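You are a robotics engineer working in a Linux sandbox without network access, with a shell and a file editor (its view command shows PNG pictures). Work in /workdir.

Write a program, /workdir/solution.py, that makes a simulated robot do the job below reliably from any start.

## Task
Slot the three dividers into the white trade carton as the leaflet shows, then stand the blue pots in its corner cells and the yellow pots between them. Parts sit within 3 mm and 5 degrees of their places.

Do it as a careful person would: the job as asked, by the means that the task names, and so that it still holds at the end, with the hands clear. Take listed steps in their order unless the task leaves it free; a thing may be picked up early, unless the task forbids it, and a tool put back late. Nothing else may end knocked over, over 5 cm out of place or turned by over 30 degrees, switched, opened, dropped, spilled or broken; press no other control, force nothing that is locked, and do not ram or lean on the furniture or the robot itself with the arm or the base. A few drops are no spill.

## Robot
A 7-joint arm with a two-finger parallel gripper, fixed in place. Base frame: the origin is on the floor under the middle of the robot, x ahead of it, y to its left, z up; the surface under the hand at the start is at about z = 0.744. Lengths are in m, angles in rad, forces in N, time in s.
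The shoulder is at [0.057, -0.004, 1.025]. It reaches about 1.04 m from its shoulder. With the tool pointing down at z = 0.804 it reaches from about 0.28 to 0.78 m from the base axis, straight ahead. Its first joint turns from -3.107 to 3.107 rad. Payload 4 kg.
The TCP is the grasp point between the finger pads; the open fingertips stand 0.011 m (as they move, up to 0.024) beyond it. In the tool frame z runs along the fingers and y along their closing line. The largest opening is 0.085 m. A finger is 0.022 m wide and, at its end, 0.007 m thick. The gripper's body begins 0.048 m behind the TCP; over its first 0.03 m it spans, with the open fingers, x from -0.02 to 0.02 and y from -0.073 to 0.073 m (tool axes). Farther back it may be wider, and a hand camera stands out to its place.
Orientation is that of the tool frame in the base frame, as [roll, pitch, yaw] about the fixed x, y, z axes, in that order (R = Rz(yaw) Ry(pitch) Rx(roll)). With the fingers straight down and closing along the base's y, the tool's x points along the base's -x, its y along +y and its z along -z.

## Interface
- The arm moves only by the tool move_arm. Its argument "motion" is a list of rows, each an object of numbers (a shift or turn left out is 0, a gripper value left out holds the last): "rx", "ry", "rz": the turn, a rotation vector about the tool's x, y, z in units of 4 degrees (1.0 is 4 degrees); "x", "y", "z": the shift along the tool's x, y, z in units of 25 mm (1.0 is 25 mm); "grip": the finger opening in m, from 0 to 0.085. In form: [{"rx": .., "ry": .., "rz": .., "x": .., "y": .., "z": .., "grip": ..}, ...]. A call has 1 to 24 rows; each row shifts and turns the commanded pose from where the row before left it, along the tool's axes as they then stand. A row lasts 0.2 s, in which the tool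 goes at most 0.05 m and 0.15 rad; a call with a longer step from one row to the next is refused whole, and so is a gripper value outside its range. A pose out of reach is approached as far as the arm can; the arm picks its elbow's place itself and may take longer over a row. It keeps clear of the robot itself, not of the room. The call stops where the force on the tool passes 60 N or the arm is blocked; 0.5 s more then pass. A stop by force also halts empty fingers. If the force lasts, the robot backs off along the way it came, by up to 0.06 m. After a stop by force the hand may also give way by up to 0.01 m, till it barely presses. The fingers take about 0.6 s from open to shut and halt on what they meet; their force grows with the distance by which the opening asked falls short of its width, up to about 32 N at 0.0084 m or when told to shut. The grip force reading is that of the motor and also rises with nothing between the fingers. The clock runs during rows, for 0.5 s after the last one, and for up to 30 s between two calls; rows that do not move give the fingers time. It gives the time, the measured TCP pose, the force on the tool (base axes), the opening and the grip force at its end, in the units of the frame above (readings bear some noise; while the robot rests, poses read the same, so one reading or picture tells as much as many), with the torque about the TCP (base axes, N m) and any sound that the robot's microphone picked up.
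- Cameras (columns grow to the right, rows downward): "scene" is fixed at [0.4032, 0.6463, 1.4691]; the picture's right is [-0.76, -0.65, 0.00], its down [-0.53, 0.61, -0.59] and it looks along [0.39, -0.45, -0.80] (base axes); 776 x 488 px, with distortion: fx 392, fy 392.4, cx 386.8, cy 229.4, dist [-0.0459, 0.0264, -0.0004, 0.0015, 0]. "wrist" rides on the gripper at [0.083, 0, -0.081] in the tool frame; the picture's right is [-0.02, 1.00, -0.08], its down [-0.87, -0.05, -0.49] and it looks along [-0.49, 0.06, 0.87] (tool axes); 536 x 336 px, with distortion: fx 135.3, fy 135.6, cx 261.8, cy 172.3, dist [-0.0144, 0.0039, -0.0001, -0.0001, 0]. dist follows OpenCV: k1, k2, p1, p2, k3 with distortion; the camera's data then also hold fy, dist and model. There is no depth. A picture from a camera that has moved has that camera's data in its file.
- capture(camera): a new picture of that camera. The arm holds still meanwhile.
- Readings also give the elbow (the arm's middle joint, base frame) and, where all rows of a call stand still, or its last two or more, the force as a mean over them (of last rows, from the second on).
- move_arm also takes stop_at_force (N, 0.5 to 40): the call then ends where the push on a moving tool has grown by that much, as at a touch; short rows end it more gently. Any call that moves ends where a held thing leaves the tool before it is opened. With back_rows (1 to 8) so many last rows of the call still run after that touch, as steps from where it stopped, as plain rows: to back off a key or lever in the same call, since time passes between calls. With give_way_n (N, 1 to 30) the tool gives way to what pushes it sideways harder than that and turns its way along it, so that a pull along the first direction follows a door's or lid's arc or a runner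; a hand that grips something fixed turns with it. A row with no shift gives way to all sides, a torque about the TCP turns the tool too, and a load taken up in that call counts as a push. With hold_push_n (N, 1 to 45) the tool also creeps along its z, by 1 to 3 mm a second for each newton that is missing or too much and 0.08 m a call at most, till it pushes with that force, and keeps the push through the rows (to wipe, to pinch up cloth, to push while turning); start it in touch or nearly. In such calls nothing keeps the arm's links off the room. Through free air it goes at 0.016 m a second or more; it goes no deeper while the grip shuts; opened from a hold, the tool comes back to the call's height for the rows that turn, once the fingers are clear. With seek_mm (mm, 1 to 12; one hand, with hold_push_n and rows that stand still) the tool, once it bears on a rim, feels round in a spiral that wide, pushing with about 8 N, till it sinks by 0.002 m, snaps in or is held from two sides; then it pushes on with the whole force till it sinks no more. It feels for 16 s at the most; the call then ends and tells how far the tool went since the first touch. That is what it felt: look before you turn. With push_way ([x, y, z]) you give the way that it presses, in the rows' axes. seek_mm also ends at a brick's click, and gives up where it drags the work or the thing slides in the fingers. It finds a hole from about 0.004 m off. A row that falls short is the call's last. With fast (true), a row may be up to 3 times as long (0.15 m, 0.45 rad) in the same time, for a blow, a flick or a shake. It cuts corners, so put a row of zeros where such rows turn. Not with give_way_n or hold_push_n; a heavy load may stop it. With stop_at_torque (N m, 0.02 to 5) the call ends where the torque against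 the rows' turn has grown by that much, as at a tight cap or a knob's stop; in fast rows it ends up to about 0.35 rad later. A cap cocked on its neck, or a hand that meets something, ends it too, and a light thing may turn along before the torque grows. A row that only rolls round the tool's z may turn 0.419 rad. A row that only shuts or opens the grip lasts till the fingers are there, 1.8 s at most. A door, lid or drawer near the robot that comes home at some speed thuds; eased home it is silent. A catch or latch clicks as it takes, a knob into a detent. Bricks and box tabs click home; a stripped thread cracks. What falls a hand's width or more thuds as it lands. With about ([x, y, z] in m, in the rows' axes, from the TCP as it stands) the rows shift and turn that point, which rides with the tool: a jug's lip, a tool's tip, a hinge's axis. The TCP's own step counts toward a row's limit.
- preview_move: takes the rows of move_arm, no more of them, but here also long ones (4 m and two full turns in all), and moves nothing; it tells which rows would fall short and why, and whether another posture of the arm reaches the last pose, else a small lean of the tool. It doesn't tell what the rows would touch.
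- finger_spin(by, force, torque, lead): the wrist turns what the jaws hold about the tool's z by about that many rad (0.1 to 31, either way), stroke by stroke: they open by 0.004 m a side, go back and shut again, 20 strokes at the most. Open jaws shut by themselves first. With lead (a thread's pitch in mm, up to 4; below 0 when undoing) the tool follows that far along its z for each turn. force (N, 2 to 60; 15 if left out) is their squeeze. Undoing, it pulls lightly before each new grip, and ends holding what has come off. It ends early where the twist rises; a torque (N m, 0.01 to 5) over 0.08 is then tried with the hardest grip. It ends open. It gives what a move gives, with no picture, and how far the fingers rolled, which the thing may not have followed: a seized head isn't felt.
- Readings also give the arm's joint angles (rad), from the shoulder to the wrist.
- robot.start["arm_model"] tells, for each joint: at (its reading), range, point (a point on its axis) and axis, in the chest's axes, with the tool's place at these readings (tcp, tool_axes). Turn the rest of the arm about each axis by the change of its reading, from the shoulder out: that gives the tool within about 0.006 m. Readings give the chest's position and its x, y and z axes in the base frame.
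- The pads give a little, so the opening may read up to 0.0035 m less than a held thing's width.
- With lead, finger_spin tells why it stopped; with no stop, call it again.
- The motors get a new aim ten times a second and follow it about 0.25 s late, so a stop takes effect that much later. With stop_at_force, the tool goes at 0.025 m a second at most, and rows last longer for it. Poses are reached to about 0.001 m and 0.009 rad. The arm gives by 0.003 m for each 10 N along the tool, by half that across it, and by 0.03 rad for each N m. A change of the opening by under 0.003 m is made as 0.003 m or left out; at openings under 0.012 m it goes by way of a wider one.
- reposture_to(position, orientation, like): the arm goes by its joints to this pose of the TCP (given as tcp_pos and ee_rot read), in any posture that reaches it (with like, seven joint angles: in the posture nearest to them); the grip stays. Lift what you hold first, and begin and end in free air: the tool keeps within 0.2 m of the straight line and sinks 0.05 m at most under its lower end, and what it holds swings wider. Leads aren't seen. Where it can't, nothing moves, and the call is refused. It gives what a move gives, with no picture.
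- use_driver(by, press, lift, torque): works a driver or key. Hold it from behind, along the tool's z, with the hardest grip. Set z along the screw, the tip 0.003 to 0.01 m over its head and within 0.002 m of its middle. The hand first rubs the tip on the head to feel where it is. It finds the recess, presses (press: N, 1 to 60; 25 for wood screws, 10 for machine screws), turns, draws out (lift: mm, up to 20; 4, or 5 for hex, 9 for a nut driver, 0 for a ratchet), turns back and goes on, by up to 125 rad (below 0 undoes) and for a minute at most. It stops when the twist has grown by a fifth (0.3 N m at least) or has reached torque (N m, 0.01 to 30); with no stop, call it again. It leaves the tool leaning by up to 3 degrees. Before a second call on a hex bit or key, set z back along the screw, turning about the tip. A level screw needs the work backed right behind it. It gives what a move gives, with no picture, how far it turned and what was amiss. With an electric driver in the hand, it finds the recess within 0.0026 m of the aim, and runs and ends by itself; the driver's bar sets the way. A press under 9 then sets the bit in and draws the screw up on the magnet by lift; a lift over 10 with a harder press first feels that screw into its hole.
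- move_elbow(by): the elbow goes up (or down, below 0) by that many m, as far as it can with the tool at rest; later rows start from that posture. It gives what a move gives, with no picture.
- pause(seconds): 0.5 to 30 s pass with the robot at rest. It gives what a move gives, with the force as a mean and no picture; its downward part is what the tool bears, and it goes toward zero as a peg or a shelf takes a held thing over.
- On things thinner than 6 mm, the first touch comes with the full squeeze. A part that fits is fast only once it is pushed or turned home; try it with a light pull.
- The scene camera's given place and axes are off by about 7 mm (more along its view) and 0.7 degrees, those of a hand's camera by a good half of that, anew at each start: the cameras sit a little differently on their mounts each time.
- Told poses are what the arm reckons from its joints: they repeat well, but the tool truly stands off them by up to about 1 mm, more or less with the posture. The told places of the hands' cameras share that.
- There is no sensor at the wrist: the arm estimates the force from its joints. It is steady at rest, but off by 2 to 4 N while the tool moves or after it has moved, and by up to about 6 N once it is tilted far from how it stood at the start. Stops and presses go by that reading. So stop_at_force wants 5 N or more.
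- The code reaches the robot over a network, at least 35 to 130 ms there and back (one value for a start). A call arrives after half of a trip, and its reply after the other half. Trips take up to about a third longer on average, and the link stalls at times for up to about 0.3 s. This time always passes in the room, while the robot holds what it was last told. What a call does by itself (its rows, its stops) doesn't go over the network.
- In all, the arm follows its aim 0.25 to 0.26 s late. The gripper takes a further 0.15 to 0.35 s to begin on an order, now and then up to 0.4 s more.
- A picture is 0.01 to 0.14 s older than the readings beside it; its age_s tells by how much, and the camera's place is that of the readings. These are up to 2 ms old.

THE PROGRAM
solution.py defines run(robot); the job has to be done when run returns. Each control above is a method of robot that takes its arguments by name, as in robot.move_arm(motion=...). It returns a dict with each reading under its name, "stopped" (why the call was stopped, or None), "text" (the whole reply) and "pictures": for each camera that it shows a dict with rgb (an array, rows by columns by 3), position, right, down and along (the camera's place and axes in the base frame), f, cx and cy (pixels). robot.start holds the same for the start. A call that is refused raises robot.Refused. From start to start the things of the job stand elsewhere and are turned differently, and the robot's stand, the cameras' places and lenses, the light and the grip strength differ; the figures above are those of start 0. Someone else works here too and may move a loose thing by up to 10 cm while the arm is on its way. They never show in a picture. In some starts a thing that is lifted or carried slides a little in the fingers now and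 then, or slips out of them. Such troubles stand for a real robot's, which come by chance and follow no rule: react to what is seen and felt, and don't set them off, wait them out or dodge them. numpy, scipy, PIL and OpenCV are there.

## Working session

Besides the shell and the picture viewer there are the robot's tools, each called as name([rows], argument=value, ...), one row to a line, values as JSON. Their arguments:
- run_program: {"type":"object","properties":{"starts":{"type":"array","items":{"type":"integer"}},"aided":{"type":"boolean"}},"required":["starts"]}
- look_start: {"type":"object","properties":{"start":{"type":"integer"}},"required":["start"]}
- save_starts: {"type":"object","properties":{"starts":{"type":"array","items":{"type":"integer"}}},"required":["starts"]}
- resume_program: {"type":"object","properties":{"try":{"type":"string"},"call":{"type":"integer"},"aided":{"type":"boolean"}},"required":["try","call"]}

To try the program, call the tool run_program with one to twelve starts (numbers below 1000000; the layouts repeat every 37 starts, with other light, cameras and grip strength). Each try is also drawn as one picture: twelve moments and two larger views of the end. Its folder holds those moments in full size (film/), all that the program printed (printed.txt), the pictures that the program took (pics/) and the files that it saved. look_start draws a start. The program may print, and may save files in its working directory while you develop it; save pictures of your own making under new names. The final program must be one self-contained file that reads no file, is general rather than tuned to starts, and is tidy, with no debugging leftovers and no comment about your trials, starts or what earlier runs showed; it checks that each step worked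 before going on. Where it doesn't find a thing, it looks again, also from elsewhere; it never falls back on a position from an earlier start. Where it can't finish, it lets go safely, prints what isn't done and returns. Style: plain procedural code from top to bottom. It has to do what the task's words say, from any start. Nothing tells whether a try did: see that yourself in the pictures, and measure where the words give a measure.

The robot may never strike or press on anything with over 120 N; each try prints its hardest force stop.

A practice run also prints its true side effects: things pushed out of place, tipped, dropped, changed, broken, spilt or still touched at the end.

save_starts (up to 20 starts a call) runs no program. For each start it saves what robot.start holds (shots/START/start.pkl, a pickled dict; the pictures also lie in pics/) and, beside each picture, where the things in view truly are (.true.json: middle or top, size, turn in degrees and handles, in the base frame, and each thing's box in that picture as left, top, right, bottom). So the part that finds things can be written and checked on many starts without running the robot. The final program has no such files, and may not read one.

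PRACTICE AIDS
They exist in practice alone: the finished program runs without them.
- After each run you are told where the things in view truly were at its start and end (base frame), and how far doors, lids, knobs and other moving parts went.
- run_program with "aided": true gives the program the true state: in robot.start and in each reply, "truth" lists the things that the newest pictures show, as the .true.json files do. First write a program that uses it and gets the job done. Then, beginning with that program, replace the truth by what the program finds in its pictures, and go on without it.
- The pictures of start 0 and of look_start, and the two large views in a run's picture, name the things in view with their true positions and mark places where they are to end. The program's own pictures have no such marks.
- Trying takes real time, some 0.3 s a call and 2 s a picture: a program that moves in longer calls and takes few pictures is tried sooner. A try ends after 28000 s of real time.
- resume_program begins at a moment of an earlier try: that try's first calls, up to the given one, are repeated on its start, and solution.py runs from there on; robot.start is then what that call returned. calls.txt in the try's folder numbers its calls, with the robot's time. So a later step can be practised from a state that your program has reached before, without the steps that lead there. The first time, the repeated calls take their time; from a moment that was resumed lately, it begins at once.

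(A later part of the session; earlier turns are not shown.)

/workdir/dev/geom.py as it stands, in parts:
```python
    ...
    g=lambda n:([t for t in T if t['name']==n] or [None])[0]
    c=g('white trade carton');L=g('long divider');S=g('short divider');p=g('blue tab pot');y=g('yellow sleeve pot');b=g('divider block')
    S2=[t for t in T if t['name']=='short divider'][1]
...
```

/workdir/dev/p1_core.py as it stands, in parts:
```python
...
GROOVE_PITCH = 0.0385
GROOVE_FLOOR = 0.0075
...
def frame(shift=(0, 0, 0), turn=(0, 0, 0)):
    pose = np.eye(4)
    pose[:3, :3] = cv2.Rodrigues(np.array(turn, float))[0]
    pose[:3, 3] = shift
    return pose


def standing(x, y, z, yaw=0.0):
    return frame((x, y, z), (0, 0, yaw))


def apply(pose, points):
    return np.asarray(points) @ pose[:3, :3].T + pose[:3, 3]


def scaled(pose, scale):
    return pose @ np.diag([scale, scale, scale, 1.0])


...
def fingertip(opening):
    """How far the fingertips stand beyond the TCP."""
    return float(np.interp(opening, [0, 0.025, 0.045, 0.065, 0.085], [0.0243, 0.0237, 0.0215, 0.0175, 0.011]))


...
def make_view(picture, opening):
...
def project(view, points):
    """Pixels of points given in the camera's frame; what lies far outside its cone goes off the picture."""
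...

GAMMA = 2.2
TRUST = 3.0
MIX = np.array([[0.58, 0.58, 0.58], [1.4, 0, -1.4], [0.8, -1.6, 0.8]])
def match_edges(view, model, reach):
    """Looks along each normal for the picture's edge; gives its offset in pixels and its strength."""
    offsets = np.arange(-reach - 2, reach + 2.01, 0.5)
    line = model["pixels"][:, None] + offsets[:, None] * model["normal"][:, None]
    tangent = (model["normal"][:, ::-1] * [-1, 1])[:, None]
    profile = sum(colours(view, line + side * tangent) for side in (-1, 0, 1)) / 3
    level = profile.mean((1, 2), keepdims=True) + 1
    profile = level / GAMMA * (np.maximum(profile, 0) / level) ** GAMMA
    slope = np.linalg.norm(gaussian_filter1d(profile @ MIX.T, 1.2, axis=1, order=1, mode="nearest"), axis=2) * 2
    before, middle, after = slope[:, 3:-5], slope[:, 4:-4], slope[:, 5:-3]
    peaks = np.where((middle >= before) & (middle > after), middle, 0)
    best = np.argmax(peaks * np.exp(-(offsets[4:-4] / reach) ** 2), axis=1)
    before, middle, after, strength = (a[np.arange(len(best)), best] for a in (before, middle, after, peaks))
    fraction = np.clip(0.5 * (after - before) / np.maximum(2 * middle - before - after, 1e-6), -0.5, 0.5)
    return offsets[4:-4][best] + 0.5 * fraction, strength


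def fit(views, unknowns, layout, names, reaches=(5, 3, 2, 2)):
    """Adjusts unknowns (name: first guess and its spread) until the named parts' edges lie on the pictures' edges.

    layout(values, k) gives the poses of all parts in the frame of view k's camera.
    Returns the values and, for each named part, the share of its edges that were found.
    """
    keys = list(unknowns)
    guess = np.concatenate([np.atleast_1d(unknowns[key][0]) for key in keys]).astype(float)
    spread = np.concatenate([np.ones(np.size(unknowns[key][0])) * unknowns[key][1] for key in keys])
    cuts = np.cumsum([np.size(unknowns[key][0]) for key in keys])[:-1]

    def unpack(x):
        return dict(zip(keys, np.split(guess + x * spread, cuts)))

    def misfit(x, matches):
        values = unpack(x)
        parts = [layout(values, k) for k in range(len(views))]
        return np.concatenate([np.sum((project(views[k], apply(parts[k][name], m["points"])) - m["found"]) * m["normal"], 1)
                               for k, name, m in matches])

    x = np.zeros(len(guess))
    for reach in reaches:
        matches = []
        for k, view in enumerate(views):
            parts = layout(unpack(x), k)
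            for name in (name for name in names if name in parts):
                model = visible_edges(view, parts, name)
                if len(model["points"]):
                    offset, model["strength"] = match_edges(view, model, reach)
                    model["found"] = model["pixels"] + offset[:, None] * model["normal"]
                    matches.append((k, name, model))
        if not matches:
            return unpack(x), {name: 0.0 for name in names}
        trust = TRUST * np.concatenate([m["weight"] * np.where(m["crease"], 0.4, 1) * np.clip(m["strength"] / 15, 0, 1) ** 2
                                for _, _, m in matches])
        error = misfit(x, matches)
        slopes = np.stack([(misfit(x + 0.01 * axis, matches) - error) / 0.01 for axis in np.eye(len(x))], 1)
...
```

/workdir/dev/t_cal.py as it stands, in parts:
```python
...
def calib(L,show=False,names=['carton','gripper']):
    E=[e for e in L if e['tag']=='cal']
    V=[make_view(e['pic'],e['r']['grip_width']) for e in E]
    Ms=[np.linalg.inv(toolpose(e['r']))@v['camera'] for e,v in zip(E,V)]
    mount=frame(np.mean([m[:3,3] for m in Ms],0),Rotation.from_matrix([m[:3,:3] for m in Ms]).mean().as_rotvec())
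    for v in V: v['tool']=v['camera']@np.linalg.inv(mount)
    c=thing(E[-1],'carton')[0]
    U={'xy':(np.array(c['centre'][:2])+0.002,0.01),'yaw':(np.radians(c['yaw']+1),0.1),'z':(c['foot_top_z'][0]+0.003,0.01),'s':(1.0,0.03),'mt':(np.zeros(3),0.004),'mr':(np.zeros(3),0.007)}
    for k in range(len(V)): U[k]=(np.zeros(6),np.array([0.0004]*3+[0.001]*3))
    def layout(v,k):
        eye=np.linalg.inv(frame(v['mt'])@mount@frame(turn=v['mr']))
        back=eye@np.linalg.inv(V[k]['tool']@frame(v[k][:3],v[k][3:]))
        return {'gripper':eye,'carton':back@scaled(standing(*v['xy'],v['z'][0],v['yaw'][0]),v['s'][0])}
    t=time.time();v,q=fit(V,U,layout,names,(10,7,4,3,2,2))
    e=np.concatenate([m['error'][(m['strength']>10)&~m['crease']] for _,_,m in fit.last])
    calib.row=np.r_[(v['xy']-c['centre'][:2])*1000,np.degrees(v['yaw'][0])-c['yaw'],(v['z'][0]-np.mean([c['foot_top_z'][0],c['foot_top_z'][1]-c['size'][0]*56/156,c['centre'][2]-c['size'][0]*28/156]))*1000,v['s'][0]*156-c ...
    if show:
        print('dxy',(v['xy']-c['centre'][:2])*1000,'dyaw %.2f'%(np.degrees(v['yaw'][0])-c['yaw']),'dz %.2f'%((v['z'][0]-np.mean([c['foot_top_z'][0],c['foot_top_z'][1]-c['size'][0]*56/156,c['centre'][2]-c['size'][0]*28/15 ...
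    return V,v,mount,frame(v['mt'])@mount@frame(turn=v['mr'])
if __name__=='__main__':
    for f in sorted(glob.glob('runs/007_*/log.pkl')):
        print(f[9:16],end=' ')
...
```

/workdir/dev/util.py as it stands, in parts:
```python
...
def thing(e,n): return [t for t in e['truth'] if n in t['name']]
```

```bash
cd /workdir; python3 - <<'E'
s=open('dev/p1_core.py').read()
s=s.replace('''    level = profile.mean((1, 2), keepdims=True) + 1
    profile = level / GAMMA * (np.maximum(profile, 0) / level) ** GAMMA
    slope = np.linalg.norm(gaussian_filter1d(profile @ MIX.T, 1.2, axis=1, order=1, mode="nearest"), axis=2) * 2
''','''    change = gaussian_filter1d(profile @ MIX.T, 1.2, axis=1, order=1, mode="nearest") * 2
    slope = np.linalg.norm(change, axis=2)
''').replace('GAMMA = 2.2\n','')
s=s.replace('''    before, middle, after, strength = (a[np.arange(len(best)), best] for a in (before, middle, after, peaks))''','''    before, middle, after, strength, rise = (a[np.arange(len(best)), best] for a in (before, middle, after, peaks, change[:, 4:-4, 0]))''')
s=s.replace('''0.5 * fraction, strength
''','''0.5 * fraction, strength, np.tanh(rise / 40)
''').replace('gives its offset in pixels and its strength."""','gives its offset in pixels, its strength and its rise in brightness."""')
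s=s.replace('offset, model["strength"] = match','offset, model["strength"], model["rise"] = match')
s=s.replace('''    keys = list(unknowns)
''','''    unknowns = {"glare": (0.25, 0.2), **unknowns}
    keys = list(unknowns)
''')
s=s.replace('''* m["normal"], 1)
                               for k, name''','''* m["normal"], 1)
                               - values["glare"] * m["rise"] for k, name''')
s=s.replace('''    Returns the values''','''    "glare" is how many pixels a bright face spills over its edge.
    Returns the values''')
open('dev/p1_core.py','w').write(s)
s=open('dev/t_cal.py').read()
s=s.replace("q['carton'],np.median(abs(e))*1.48]","v['glare'],q['carton'],np.median(abs(e))*1.48]")
open('dev/t_cal.py','w').write(s)
E
cat > dev/t4.py <<'E'
from t_cal import *
from collections import defaultdict
rows=[]
def collect(V,lay,matches):
    for k,n,m in matches:
        P=m['points'];M=lay(k)[n];p0=project(V[k],apply(M,P))
        J=np.stack([np.sum((project(V[k],apply(M,P+0.0005*np.eye(3)[a]*(np.sign(P[:,a:a+1]) if a<2 else 1)))-p0)*m['normal'],1)*2 for a in range(3)],1)
        for i in range(len(P)):
            if m['strength'][i]<8: continue
            nn={2:1}.get(n,n)
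            if n=='gripper': nn='g%.0f'%(V[k]['opening']*100)
            off=[0,V[k]['opening']/2,fingertip(V[k]['opening'])] if n=='gripper' else [0,0,0]
            rows.append(({(str(nn),'xyz'[a],round((abs(P[i,a])-off[a])*1000,1)):J[i,a] for a in range(3) if abs(m['edges'][i,3+a])<0.5},m['error'][i],m['weight'][i]))
R=[]
for f in sorted(glob.glob('runs/007_*/log.pkl')):
    L=pickle.load(open(f,'rb'))
    V,v0,m0,m=calib(L); R.append(calib.row)
    if 'start10' in f: continue
    E=[e for e in L if e['tag'] in('cal','block')]+[e for e in L if e['tag']=='over'][:1]+[e for e in L if e['tag']=='pre'][:1]+[e for e in L if e['tag'] in('above','hover')][:4]
    V=[make_view(e['pic'],e['r']['grip_width']) for e in E]
    for v in V: v['tool']=v['camera']@np.linalg.inv(m0)
    b=thing(E[7],'divider block')[0]
    U={'xy':(v0['xy'],0.01),'yaw':(v0['yaw'],0.1),'z':(v0['z'],0.01),'s':(thing(E[0],'carton')[0]['size'][0]/0.156,0.002),'mt':(v0['mt'],0.004),'mr':(v0['mr'],0.007),'b':(np.r_[b['centre'][:2],np.radians(b['yaw'])],np.array([.003,.003,.05]))}
    for j in range(3): U['d%d'%j]=(np.zeros(3),np.array([0.001,0.0005,0.03]))
    for k in range(len(V)): U[k]=(np.zeros(6),np.array([0.0004]*3+[0.001]*3))
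    def layout(v,k):
        eye=np.linalg.inv(frame(v['mt'])@m0@frame(turn=v['mr']))
        back=eye@np.linalg.inv(V[k]['tool']@frame(v[k][:3],v[k][3:]));s=v['s'][0]
        P={'gripper':eye,'carton':back@scaled(standing(*v['xy'],v['z'][0],v['yaw'][0]),s)}
        if k<10:
            P['block']=B=back@scaled(standing(*v['b'][:2],v['z'][0],v['b'][2]),s)
            for j in range(3): d=v['d%d'%j];P[j]=B@frame((d[0],d[1]+GROOVE_PITCH*(1-j),GROOVE_FLOOR),(d[2],0,0))
        else: P[0 if k<12 else 1]=eye@scaled(frame((0 if k<12 else .018,0,0.05*s),(np.pi,0,0)),s)
        return P
    v,q=fit(V,U,layout,['carton','gripper','block',0,1,2],(4,3,2,2))
    print(f[9:16],{a:round(float(b),2) for a,b in q.items()},(v['mt']-v0['mt'])*1000,np.degrees(v['mr']-v0['mr']),v['glare'],np.array([v['d%d'%j]*[1000,1000,57.3] for j in range(3)]).ravel())
    collect(V,lambda k:layout(v,k),[x for x in fit.last if x[0]<10 or x[1] in('carton','gripper')])
print(np.mean(R,0),np.std(R,0))
keys=sorted({k for r in rows for k in r[0]}); A=np.zeros((len(rows),len(keys)));e=np.array([r[1] for r in rows]);w0=np.array([r[2] for r in rows])
for i,r in enumerate(rows):
    for k,x in r[0].items(): A[i,keys.index(k)]=x
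x=np.zeros(len(keys))
for it in range(8):
    w=w0/(1+((e+A@x)/0.5)**2); N=A.T@(A*w[:,None])+np.eye(len(keys)); x=-np.linalg.solve(N,A.T@(w*e))
print('; '.join('%s %s%.1f %+.2f(%.2f)'%(*k,a,b) for k,a,b in zip(keys,x,np.sqrt(np.diag(np.linalg.inv(N))))))
E
python3 dev/t4.py
```

```text
start1/ {'carton': 0.85, 'gripper': 0.69, 'block': 0.85, 0: 0.54, 1: 0.66, 2: 0.48} [ 0.1   0.32 -0.01] [-0.03 -0.12  0.09] [-0.01] [ 1.78  0.16  1.38 -0.52 -0.33 -1.73  0.54 -0.01 -3.04]
start17 {'carton': 0.83, 'gripper': 0.71, 'block': 0.97, 0: 0.64, 1: 0.77, 2: 0.64} [ 0.27 -0.43 -0.3 ] [-0.01  0.16 -0.11] [0.09] [ 1.72  1.04  3.6   0.42  0.03  0.1   0.01 -0.73 -3.83]
start21 {'carton': 0.86, 'gripper': 0.74, 'block': 0.89, 0: 0.74, 1: 0.71, 2: 0.71} [ 0.35 -0.31 -0.22] [-0.07  0.15 -0.01] [0.1] [ 1.09  0.31  3.31  1.5   0.2   3.39  0.14 -0.2  -0.52]
start29 {'carton': 0.88, 'gripper': 0.69, 'block': 0.93, 0: 0.83, 1: 0.87, 2: 0.65} [ 0.33  0.08 -0.06] [-0.03 -0.04 -0.04] [-0.12] [-0.11  0.08 -0.32 -0.28  0.4   0.17 -0.3   0.29  0.1 ]
start3/ {'carton': 0.85, 'gripper': 0.72, 'block': 0.95, 0: 0.77, 1: 0.71, 2: 0.52} [ 0.35  0.58 -0.01] [-0.1  -0.24  0.13] [-0.06] [ 1.49  0.3   3.81 -0.22 -0.18 -0.63  0.09 -0.32 -0.79]
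start33 {'carton': 0.81, 'gripper': 0.73, 'block': 0.97, 0: 0.87, 1: 0.87, 2: 0.82} [ 0.52 -0.2  -0.21] [-0.12  0.07 -0.08] [0.06] [-0.34 -0.09 -0.04 -0.51  0.04  0.19 -0.53 -0.07  0.23]
start36 {'carton': 0.83, 'gripper': 0.7, 'block': 0.91, 0: 0.71, 1: 0.66, 2: 0.44} [ 0.26 -0.2  -0.07] [-0.09  0.1  -0.04] [-0.05] [ 0.02  0.12 -0.09  1.05  0.   -3.3   0.79 -0.87 -4.45]
start6/ {'carton': 0.84, 'gripper': 0.73, 'block': 0.97, 0: 0.72, 1: 0.65, 2: 0.62} [ 0.33  0.37 -0.1 ] [-0.1  -0.12  0.13] [0.] [ 0.13 -0.04 -0.53  1.79  0.01 -2.9   1.19 -0.97 -4.53]
start7/ {'carton': 0.73, 'gripper': 0.65, 'block': 0.93, 0: 0.87, 1: 0.73, 2: 0.87} [0.15 0.24 0.02] [-0.06 -0.1  -0.01] [-0.14] [ 0.19  0.13  0.09  0.14  0.11  0.14 -0.76 -0.27 -0.19]
[-0.05 -0.04  0.2  -0.49  0.24 -1.29  0.51 -0.19  0.29  0.06  0.03 -0.16  0.86  0.24] [0.62 0.45 0.24 0.48 0.51 0.98 1.33 3.03 0.2  0.21 0.26 0.06 0.04 0.04]
0 x74.1 -0.03(0.10); 0 y1.5 +0.02(0.03); 0 z50.0 -0.06(0.08); 1 x48.6 -0.08(0.06); 1 y1.5 +0.01(0.02); 1 z50.0 -0.13(0.05); block x86.6 +0.08(0.02); block y53.0 +0.02(0.02); block z0.0 +0.37(0.09); block z19.3 -0.18(0.04); carton x70.0 -0.32(0.04); carton x75.0 +0.22(0.02); carton x78.0 -0.05(0.02); carton y1.9 +0.09(0.04); carton y6.9 +0.42(0.03); carton y49.5 +0.21(0.02); carton y52.5 -0.05(0.02); carton z0.0 +0.33(0.15); carton z49.0 +4.12(0.10); carton z56.0 +0.04(0.03); g0 x11.0 +0.21(0.45); g0 y0.0 +0.25(0.04); g0 y7.3 -1.33(0.10); g0 z0.0 -2.46(0.69); g2 x11.0 -1.16(0.20); g2 y0.0 -0.03(0.03); g2 y7.3 -0.58(0.11); g2 z0.0 -1.31(0.30); g9 x11.0 -0.08(0.06); g9 y0.0 -0.02(0.03); g9 y7.3 -1.08(0.07); g9 z0.0 -0.06(0.07)
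```

```bash
cd /workdir; ls; ls dev; cat dev/p1_core.py
```

```text
dev
pics
runs
shots
solution.py
start0
c.png
geom.py
m1.png
mont.py
motion0.py
p1_core.py
t2.py
t3.py
t4.py
t_cal.py
tab.py
util.py
"""Packs the trade carton: three slotted dividers, then two yellow and four blue pots.

Everything is found by fitting edge models of the parts to the hand camera's pictures.
Poses are 4 x 4 matrices, lengths are in m, and sizes are those of a kit of scale 1.
"""
import functools
import itertools

import cv2
import numpy as np
from scipy.ndimage import gaussian_filter1d
from scipy.spatial.transform import Rotation

CARTON = np.array([0.156, 0.105, 0.056])
BLOCK = np.array([0.1733, 0.106, 0.0193])
CARD = 0.003
FLOOR = 0.004
CELL = 0.051
RIB = np.array([0.005, 0.005, 0.049])
RIB_GAP = 0.0038
LENGTHS = (0.1483, 0.0972, 0.0972)
DIVIDER_HEIGHT = 0.05
SLOT_MOUTH = 0.007
GROOVE_PITCH = 0.0385
GROOVE_FLOOR = 0.0075
POT_RADIUS = 0.0212
POT_HEIGHT = 0.075
WIDE_OPEN = 0.085
UP = np.array([0.0, 0.0, 1.0])


# ---------------------------------------------------------------- geometry

def frame(shift=(0, 0, 0), turn=(0, 0, 0)):
    pose = np.eye(4)
    pose[:3, :3] = cv2.Rodrigues(np.array(turn, float))[0]
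    pose[:3, 3] = shift
    return pose


def standing(x, y, z, yaw=0.0):
    return frame((x, y, z), (0, 0, yaw))


def apply(pose, points):
    return np.asarray(points) @ pose[:3, :3].T + pose[:3, 3]


def scaled(pose, scale):
    return pose @ np.diag([scale, scale, scale, 1.0])


def wrap(angle, lowest=-np.pi, period=2 * np.pi):
    return (angle - lowest) % period + lowest


def fingertip(opening):
    """How far the fingertips stand beyond the TCP."""
    return float(np.interp(opening, [0, 0.025, 0.045, 0.065, 0.085], [0.0243, 0.0237, 0.0215, 0.0175, 0.011]))


# ---------------------------------------------------------------- shapes
# A shape holds solid boxes, which hide what is behind them, and sample points on its edges.
# An edge row is: point, tangent, the normals of its two faces, and the widths of those faces.

def box_edges(low, high, step=0.003):
    low, high, axes, rows = np.array(low), np.array(high), np.eye(3), []
    size = high - low
    for along, a, b in ((0, 2, 1), (1, 2, 0), (2, 0, 1)):
        count = max(1, int(round(size[along] / step)) - 1)
        for side_a, side_b, k in itertools.product((-1, 1), (-1, 1), range(count)):
            point = (low + high + axes[a] * size * side_a + axes[b] * size * side_b) / 2
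            point[along] = low[along] + size[along] * (k + 1) / (count + 1)
            rows.append([*point, *axes[along], *axes[a] * side_a, *axes[b] * side_b, size[b], size[a]])
    return np.array(rows)


def carton_shape():
    x, y, z = CARTON * [0.5, 0.5, 1]
    outer = box_edges((-x, -y, 0), (x, y, z))
    outer[outer[:, 8] > 0, 12] = CARD
    inner = box_edges((CARD - x, CARD - y, FLOOR), (x - CARD, y - CARD, z))
    inner = inner[inner[:, 8] > 0]
    inner[:, 9:12] *= -1
    inner[:, 12] = CARD
    boxes, edges = [[(-x, -y, 0), (x, y, FLOOR)]], [outer, inner]
    for end in (-1, 1):
        boxes.append(np.sort([(end * x, -y, 0), (end * (x - CARD), y, z)], axis=0))
        boxes.append(np.sort([(-x, end * y, 0), (x, end * (y - CARD), z)], axis=0))
        for side in (-1, 1):
            rib = np.sort([(end * (x - CARD), side * RIB_GAP / 2, FLOOR),
                           (end * (x - CARD - RIB[0]), side * (RIB_GAP / 2 + RIB[1]), RIB[2])], axis=0)
            boxes.append(rib)
            top, upright = box_edges(*rib, step=0.001), box_edges(*rib)
            edges += [top[top[:, 8] > 0], upright[upright[:, 5] > 0]]
    return {"boxes": np.array(boxes), "edges": np.vstack(edges)}


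def block_shape():
    box = [BLOCK * [-0.5, -0.5, 0], BLOCK * [0.5, 0.5, 1]]
    return {"boxes": np.array([box]), "edges": box_edges(*box)}


def divider_shape(index):
    """The origin is the middle of the lower edge."""
    half = LENGTHS[index] / 2
    box = [(-half, -CARD / 2, 0), (half, CARD / 2, DIVIDER_HEIGHT)]
    edges = box_edges(*box)
    slot = CELL / 2 if index == 0 else 0.0
    slotted = edges[:, 8] > 0 if index == 0 else edges[:, 8] < 0
    edges = edges[~(slotted & (abs(abs(edges[:, 0]) - slot) < SLOT_MOUTH * 0.7))]
    return {"boxes": np.array([box]), "edges": edges}


def pot_shape(eye):
    """The outline of a pot depends on the eye's place, given in the pot's frame."""
    rows = []
    for angle in np.linspace(0, 2 * np.pi, 48, endpoint=False):
        out = np.array([np.cos(angle), np.sin(angle), 0])
        rows.append([*(out * POT_RADIUS + UP * POT_HEIGHT), -out[1], out[0], 0, *UP, *out, 2 * POT_RADIUS, 0.02])
    graze = np.arccos(min(1.0, POT_RADIUS / max(np.hypot(eye[0], eye[1]), 1e-6)))
    for side, drop in itertools.product((-1, 1) if graze > 0.5 else (), np.arange(0.002, 0.018, 0.003)):
        angle = np.arctan2(eye[1], eye[0]) + side * graze
        out, near, far = (np.array([np.cos(angle + side * d), np.sin(angle + side * d), 0]) for d in (0, -0.78, 0.78))
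        rows.append([*(out * POT_RADIUS + UP * (POT_HEIGHT - drop)), *UP, *near, *far, POT_RADIUS, POT_RADIUS])
    corners = [POT_RADIUS * np.array([np.cos(a), np.sin(a), 0]) for a in np.radians([15, 35, 55, 75])]
    return {"boxes": np.array([[-c * 0.99, c * 0.99 + UP * POT_HEIGHT] for c in corners]), "edges": np.array(rows)}


@functools.lru_cache
def gripper_shape(opening):
    """The boxes cover the linkage generously; the edges are those of the two pads."""
    tip, inner = fingertip(opening), opening / 2 - 0.0005
    finger = [[(-0.013, inner, tip - 0.04), (0.013, inner + 0.0095, tip + 0.002)],
              [(-0.016, inner + 0.004, tip - 0.055), (0.016, inner + 0.018, tip - 0.014)],
              [(-0.022, min(inner, 0.006), -0.09), (0.022, inner + 0.018, tip - 0.038)],
              [(-0.017, inner, -0.09), (0.017, inner + 0.036, tip - 0.036)],
              [(-0.017, inner, -0.09), (0.017, 0.075, tip - 0.055)]]
    boxes = [np.sort(np.array(box) * [1, side, 1], axis=0) for box in finger for side in (-1, 1)]
    edges = []
    for side in (-1, 1):
        pad = box_edges(*np.sort([(-0.011, side * opening / 2, tip - 0.03), (0.011, side * (opening / 2 + 0.0073), tip)], axis=0), step=0.0015)
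        ahead, outer, at_tip = pad[:, 0] > 0, abs(pad[:, 1]) > opening / 2 + 0.007, pad[:, 8] > 0
        edges.append(pad[at_tip | (pad[:, 5] > 0) & np.where(ahead, outer & (pad[:, 2] > tip - 0.007), ~outer)])
    return {"boxes": np.array(boxes), "edges": np.vstack(edges)}


SHAPES = {"carton": carton_shape(), "block": block_shape(), 0: divider_shape(0), 1: divider_shape(1), 2: divider_shape(2)}


def hidden(boxes, eye, points):
    """Tells for each point whether a box lies between it and the eye."""
    ray = points - eye
    ray = np.where(abs(ray) < 1e-9, 1e-9, ray)[:, None, :]
    first, second = (boxes[:, 0] + 0.00002 - eye) / ray, (boxes[:, 1] - 0.00002 - eye) / ray
    enter, leave = np.minimum(first, second).max(2), np.maximum(first, second).min(2)
    return ((enter < leave) & (enter < 0.998) & (leave > 0)).any(1)


# ---------------------------------------------------------------- pictures

def make_view(picture, opening):
    axes = Rotation.from_matrix(np.array([picture["right"], picture["down"], picture["along"]]).T)
    return {"image": np.asarray(picture["rgb"], np.float32),
            "camera": frame(picture["position"], axes.as_rotvec()),
            "focal": np.array([picture["f"], picture.get("fy", picture["f"])]),
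            "centre": np.array([picture["cx"], picture["cy"]]),
            "dist": np.array(picture.get("dist", np.zeros(5)), float),
            "opening": opening}


def project(view, points):
    """Pixels of points given in the camera's frame; what lies far outside its cone goes off the picture."""
    depth = np.maximum(points[..., 2], 1e-6)
    x, y = points[..., 0] / depth, points[..., 1] / depth
    r2 = x * x + y * y
    outside = r2 > 1.5 * np.sum((view["centre"] / view["focal"]) ** 2)
    r2 = np.where(outside, 0, r2)
    k1, k2, p1, p2, k3 = view["dist"]
    gain = 1 + r2 * (k1 + r2 * (k2 + r2 * k3))
    bent = np.stack([x * gain + 2 * p1 * x * y + p2 * (r2 + 2 * x * x),
                     y * gain + 2 * p2 * x * y + p1 * (r2 + 2 * y * y)], -1)
    return np.where(outside[..., None], -1000.0, bent * view["focal"] + view["centre"])


def within(view, pixels, margin):
    rows, columns = view["image"].shape[:2]
    return ((pixels >= margin) & (pixels <= np.array([columns, rows]) - 1 - margin)).all(-1)


def colours(view, pixels):
    return cv2.remap(view["image"], pixels.astype(np.float32), None, cv2.INTER_CUBIC, borderMode=cv2.BORDER_REPLICATE)


def visible_edges(view, parts, name):
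    """Points, tangents and outward image normals of the edges of one part that the view shows clearly.

    parts maps the name of everything in the view to its pose in the camera's frame.
    """
    backs = {other: np.linalg.inv(pose) for other, pose in parts.items()}
    shapes = {other: gripper_shape(view["opening"]) if other == "gripper" else
              SHAPES[other] if other in SHAPES else pot_shape(backs[other][:3, 3]) for other in parts}
    edges, pose = shapes[name]["edges"], parts[name]
    sight = backs[name][:3, 3] - edges[:, :3]
    facing = np.stack([np.sum(sight * edges[:, 6:9], 1) > 0, np.sum(sight * edges[:, 9:12], 1) > 0], 1)
    edges, facing = edges[facing.any(1)], facing[facing.any(1)]
    points = apply(pose, edges[:, :3])
    pixels = project(view, points)
    tangent = project(view, apply(pose, edges[:, :3] + 0.001 * edges[:, 3:6])) - pixels
    density = np.linalg.norm(tangent, axis=1)
    normal = tangent[:, ::-1] * [-1, 1] / (density[:, None] + 1e-9)
    widths = np.stack([np.sum((project(view, apply(pose, edges[:, :3] - edges[:, n:n + 3] * edges[:, w, None])) - pixels) * normal, 1)
                       for n, w in ((9, 12), (6, 13))], 1)
    normal *= -np.sign(np.where(facing[:, 0], widths[:, 0], widths[:, 1]))[:, None]
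    crease = facing.all(1)
    keep = within(view, pixels, 4) & (density > 0.15) & (~crease | (abs(widths).min(1) > 2.5))
    for other in parts if name != "gripper" else ():
        keep &= ~hidden(shapes[other]["boxes"], backs[other][:3, 3], apply(backs[other], points))
        for side in (-3, 3) if other != name else ():
            beside = points + np.c_[normal * side / view["focal"] * points[:, 2:], np.zeros(len(points))]
            keep &= ~hidden(shapes[other]["boxes"], backs[other][:3, 3], apply(backs[other], beside * 0.95))
    return {"points": edges[keep, :3], "pixels": pixels[keep], "normal": normal[keep], "crease": crease[keep],
            "weight": np.minimum(density[keep], 1.0), "edges": edges[keep], "widths": widths[keep], "facing": facing[keep]}


TRUST = 3.0
MIX = np.array([[0.58, 0.58, 0.58], [1.4, 0, -1.4], [0.8, -1.6, 0.8]])


def match_edges(view, model, reach):
    """Looks along each normal for the picture's edge; gives its offset in pixels, its strength and its rise in brightness."""
    offsets = np.arange(-reach - 2, reach + 2.01, 0.5)
    line = model["pixels"][:, None] + offsets[:, None] * model["normal"][:, None]
    tangent = (model["normal"][:, ::-1] * [-1, 1])[:, None]
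    profile = sum(colours(view, line + side * tangent) for side in (-1, 0, 1)) / 3
    change = gaussian_filter1d(profile @ MIX.T, 1.2, axis=1, order=1, mode="nearest") * 2
    slope = np.linalg.norm(change, axis=2)
    before, middle, after = slope[:, 3:-5], slope[:, 4:-4], slope[:, 5:-3]
    peaks = np.where((middle >= before) & (middle > after), middle, 0)
    best = np.argmax(peaks * np.exp(-(offsets[4:-4] / reach) ** 2), axis=1)
    before, middle, after, strength, rise = (a[np.arange(len(best)), best] for a in (before, middle, after, peaks, change[:, 4:-4, 0]))
    fraction = np.clip(0.5 * (after - before) / np.maximum(2 * middle - before - after, 1e-6), -0.5, 0.5)
    return offsets[4:-4][best] + 0.5 * fraction, strength, np.tanh(rise / 40)


def fit(views, unknowns, layout, names, reaches=(5, 3, 2, 2)):
    """Adjusts unknowns (name: first guess and its spread) until the named parts' edges lie on the pictures' edges.

    layout(values, k) gives the poses of all parts in the frame of view k's camera.
    "glare" is how many pixels a bright face spills over its edge.
    Returns the values and, for each named part, the share of its edges that were found.
    """
    unknowns = {"glare": (0.25, 0.2), **unknowns}
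    keys = list(unknowns)
    guess = np.concatenate([np.atleast_1d(unknowns[key][0]) for key in keys]).astype(float)
    spread = np.concatenate([np.ones(np.size(unknowns[key][0])) * unknowns[key][1] for key in keys])
    cuts = np.cumsum([np.size(unknowns[key][0]) for key in keys])[:-1]

    def unpack(x):
        return dict(zip(keys, np.split(guess + x * spread, cuts)))

    def misfit(x, matches):
        values = unpack(x)
        parts = [layout(values, k) for k in range(len(views))]
        return np.concatenate([np.sum((project(views[k], apply(parts[k][name], m["points"])) - m["found"]) * m["normal"], 1)
                               - values["glare"] * m["rise"] for k, name, m in matches])

    x = np.zeros(len(guess))
    for reach in reaches:
        matches = []
        for k, view in enumerate(views):
            parts = layout(unpack(x), k)
            for name in (name for name in names if name in parts):
                model = visible_edges(view, parts, name)
                if len(model["points"]):
                    offset, model["strength"], model["rise"] = match_edges(view, model, reach)
                    model["found"] = model["pixels"] + offset[:, None] * model["normal"]
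                    matches.append((k, name, model))
        if not matches:
            return unpack(x), {name: 0.0 for name in names}
        trust = TRUST * np.concatenate([m["weight"] * np.where(m["crease"], 0.4, 1) * np.clip(m["strength"] / 15, 0, 1) ** 2
                                for _, _, m in matches])
        error = misfit(x, matches)
        slopes = np.stack([(misfit(x + 0.01 * axis, matches) - error) / 0.01 for axis in np.eye(len(x))], 1)
        step = np.zeros(len(x))
        for width in (1.0, 0.6, 0.4, 0.25, 0.25):
            weight = trust / (1 + ((error + slopes @ step) / (width * reach)) ** 2) ** 1.5
            normal = slopes.T @ (slopes * weight[:, None]) + np.eye(len(x))
            step = np.linalg.solve(normal, -slopes.T @ (weight * error) - x)
        x += step
    found, total = {name: 0.0 for name in names}, {name: 5.0 for name in names}
    for match in matches:
        _, name, model = match
        model["error"] = misfit(x, [match])
        found[name] += model["weight"] @ ((abs(model["error"]) < 0.8) & (model["strength"] > 5))
        total[name] += model["weight"].sum()
    fit.last = matches; fit.sd = dict(zip(keys, np.split(np.sqrt(np.diag(np.linalg.inv(normal))) * spread, cuts)))  # DEV
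    return unpack(x), {name: found[name] / total[name] for name in names}
```

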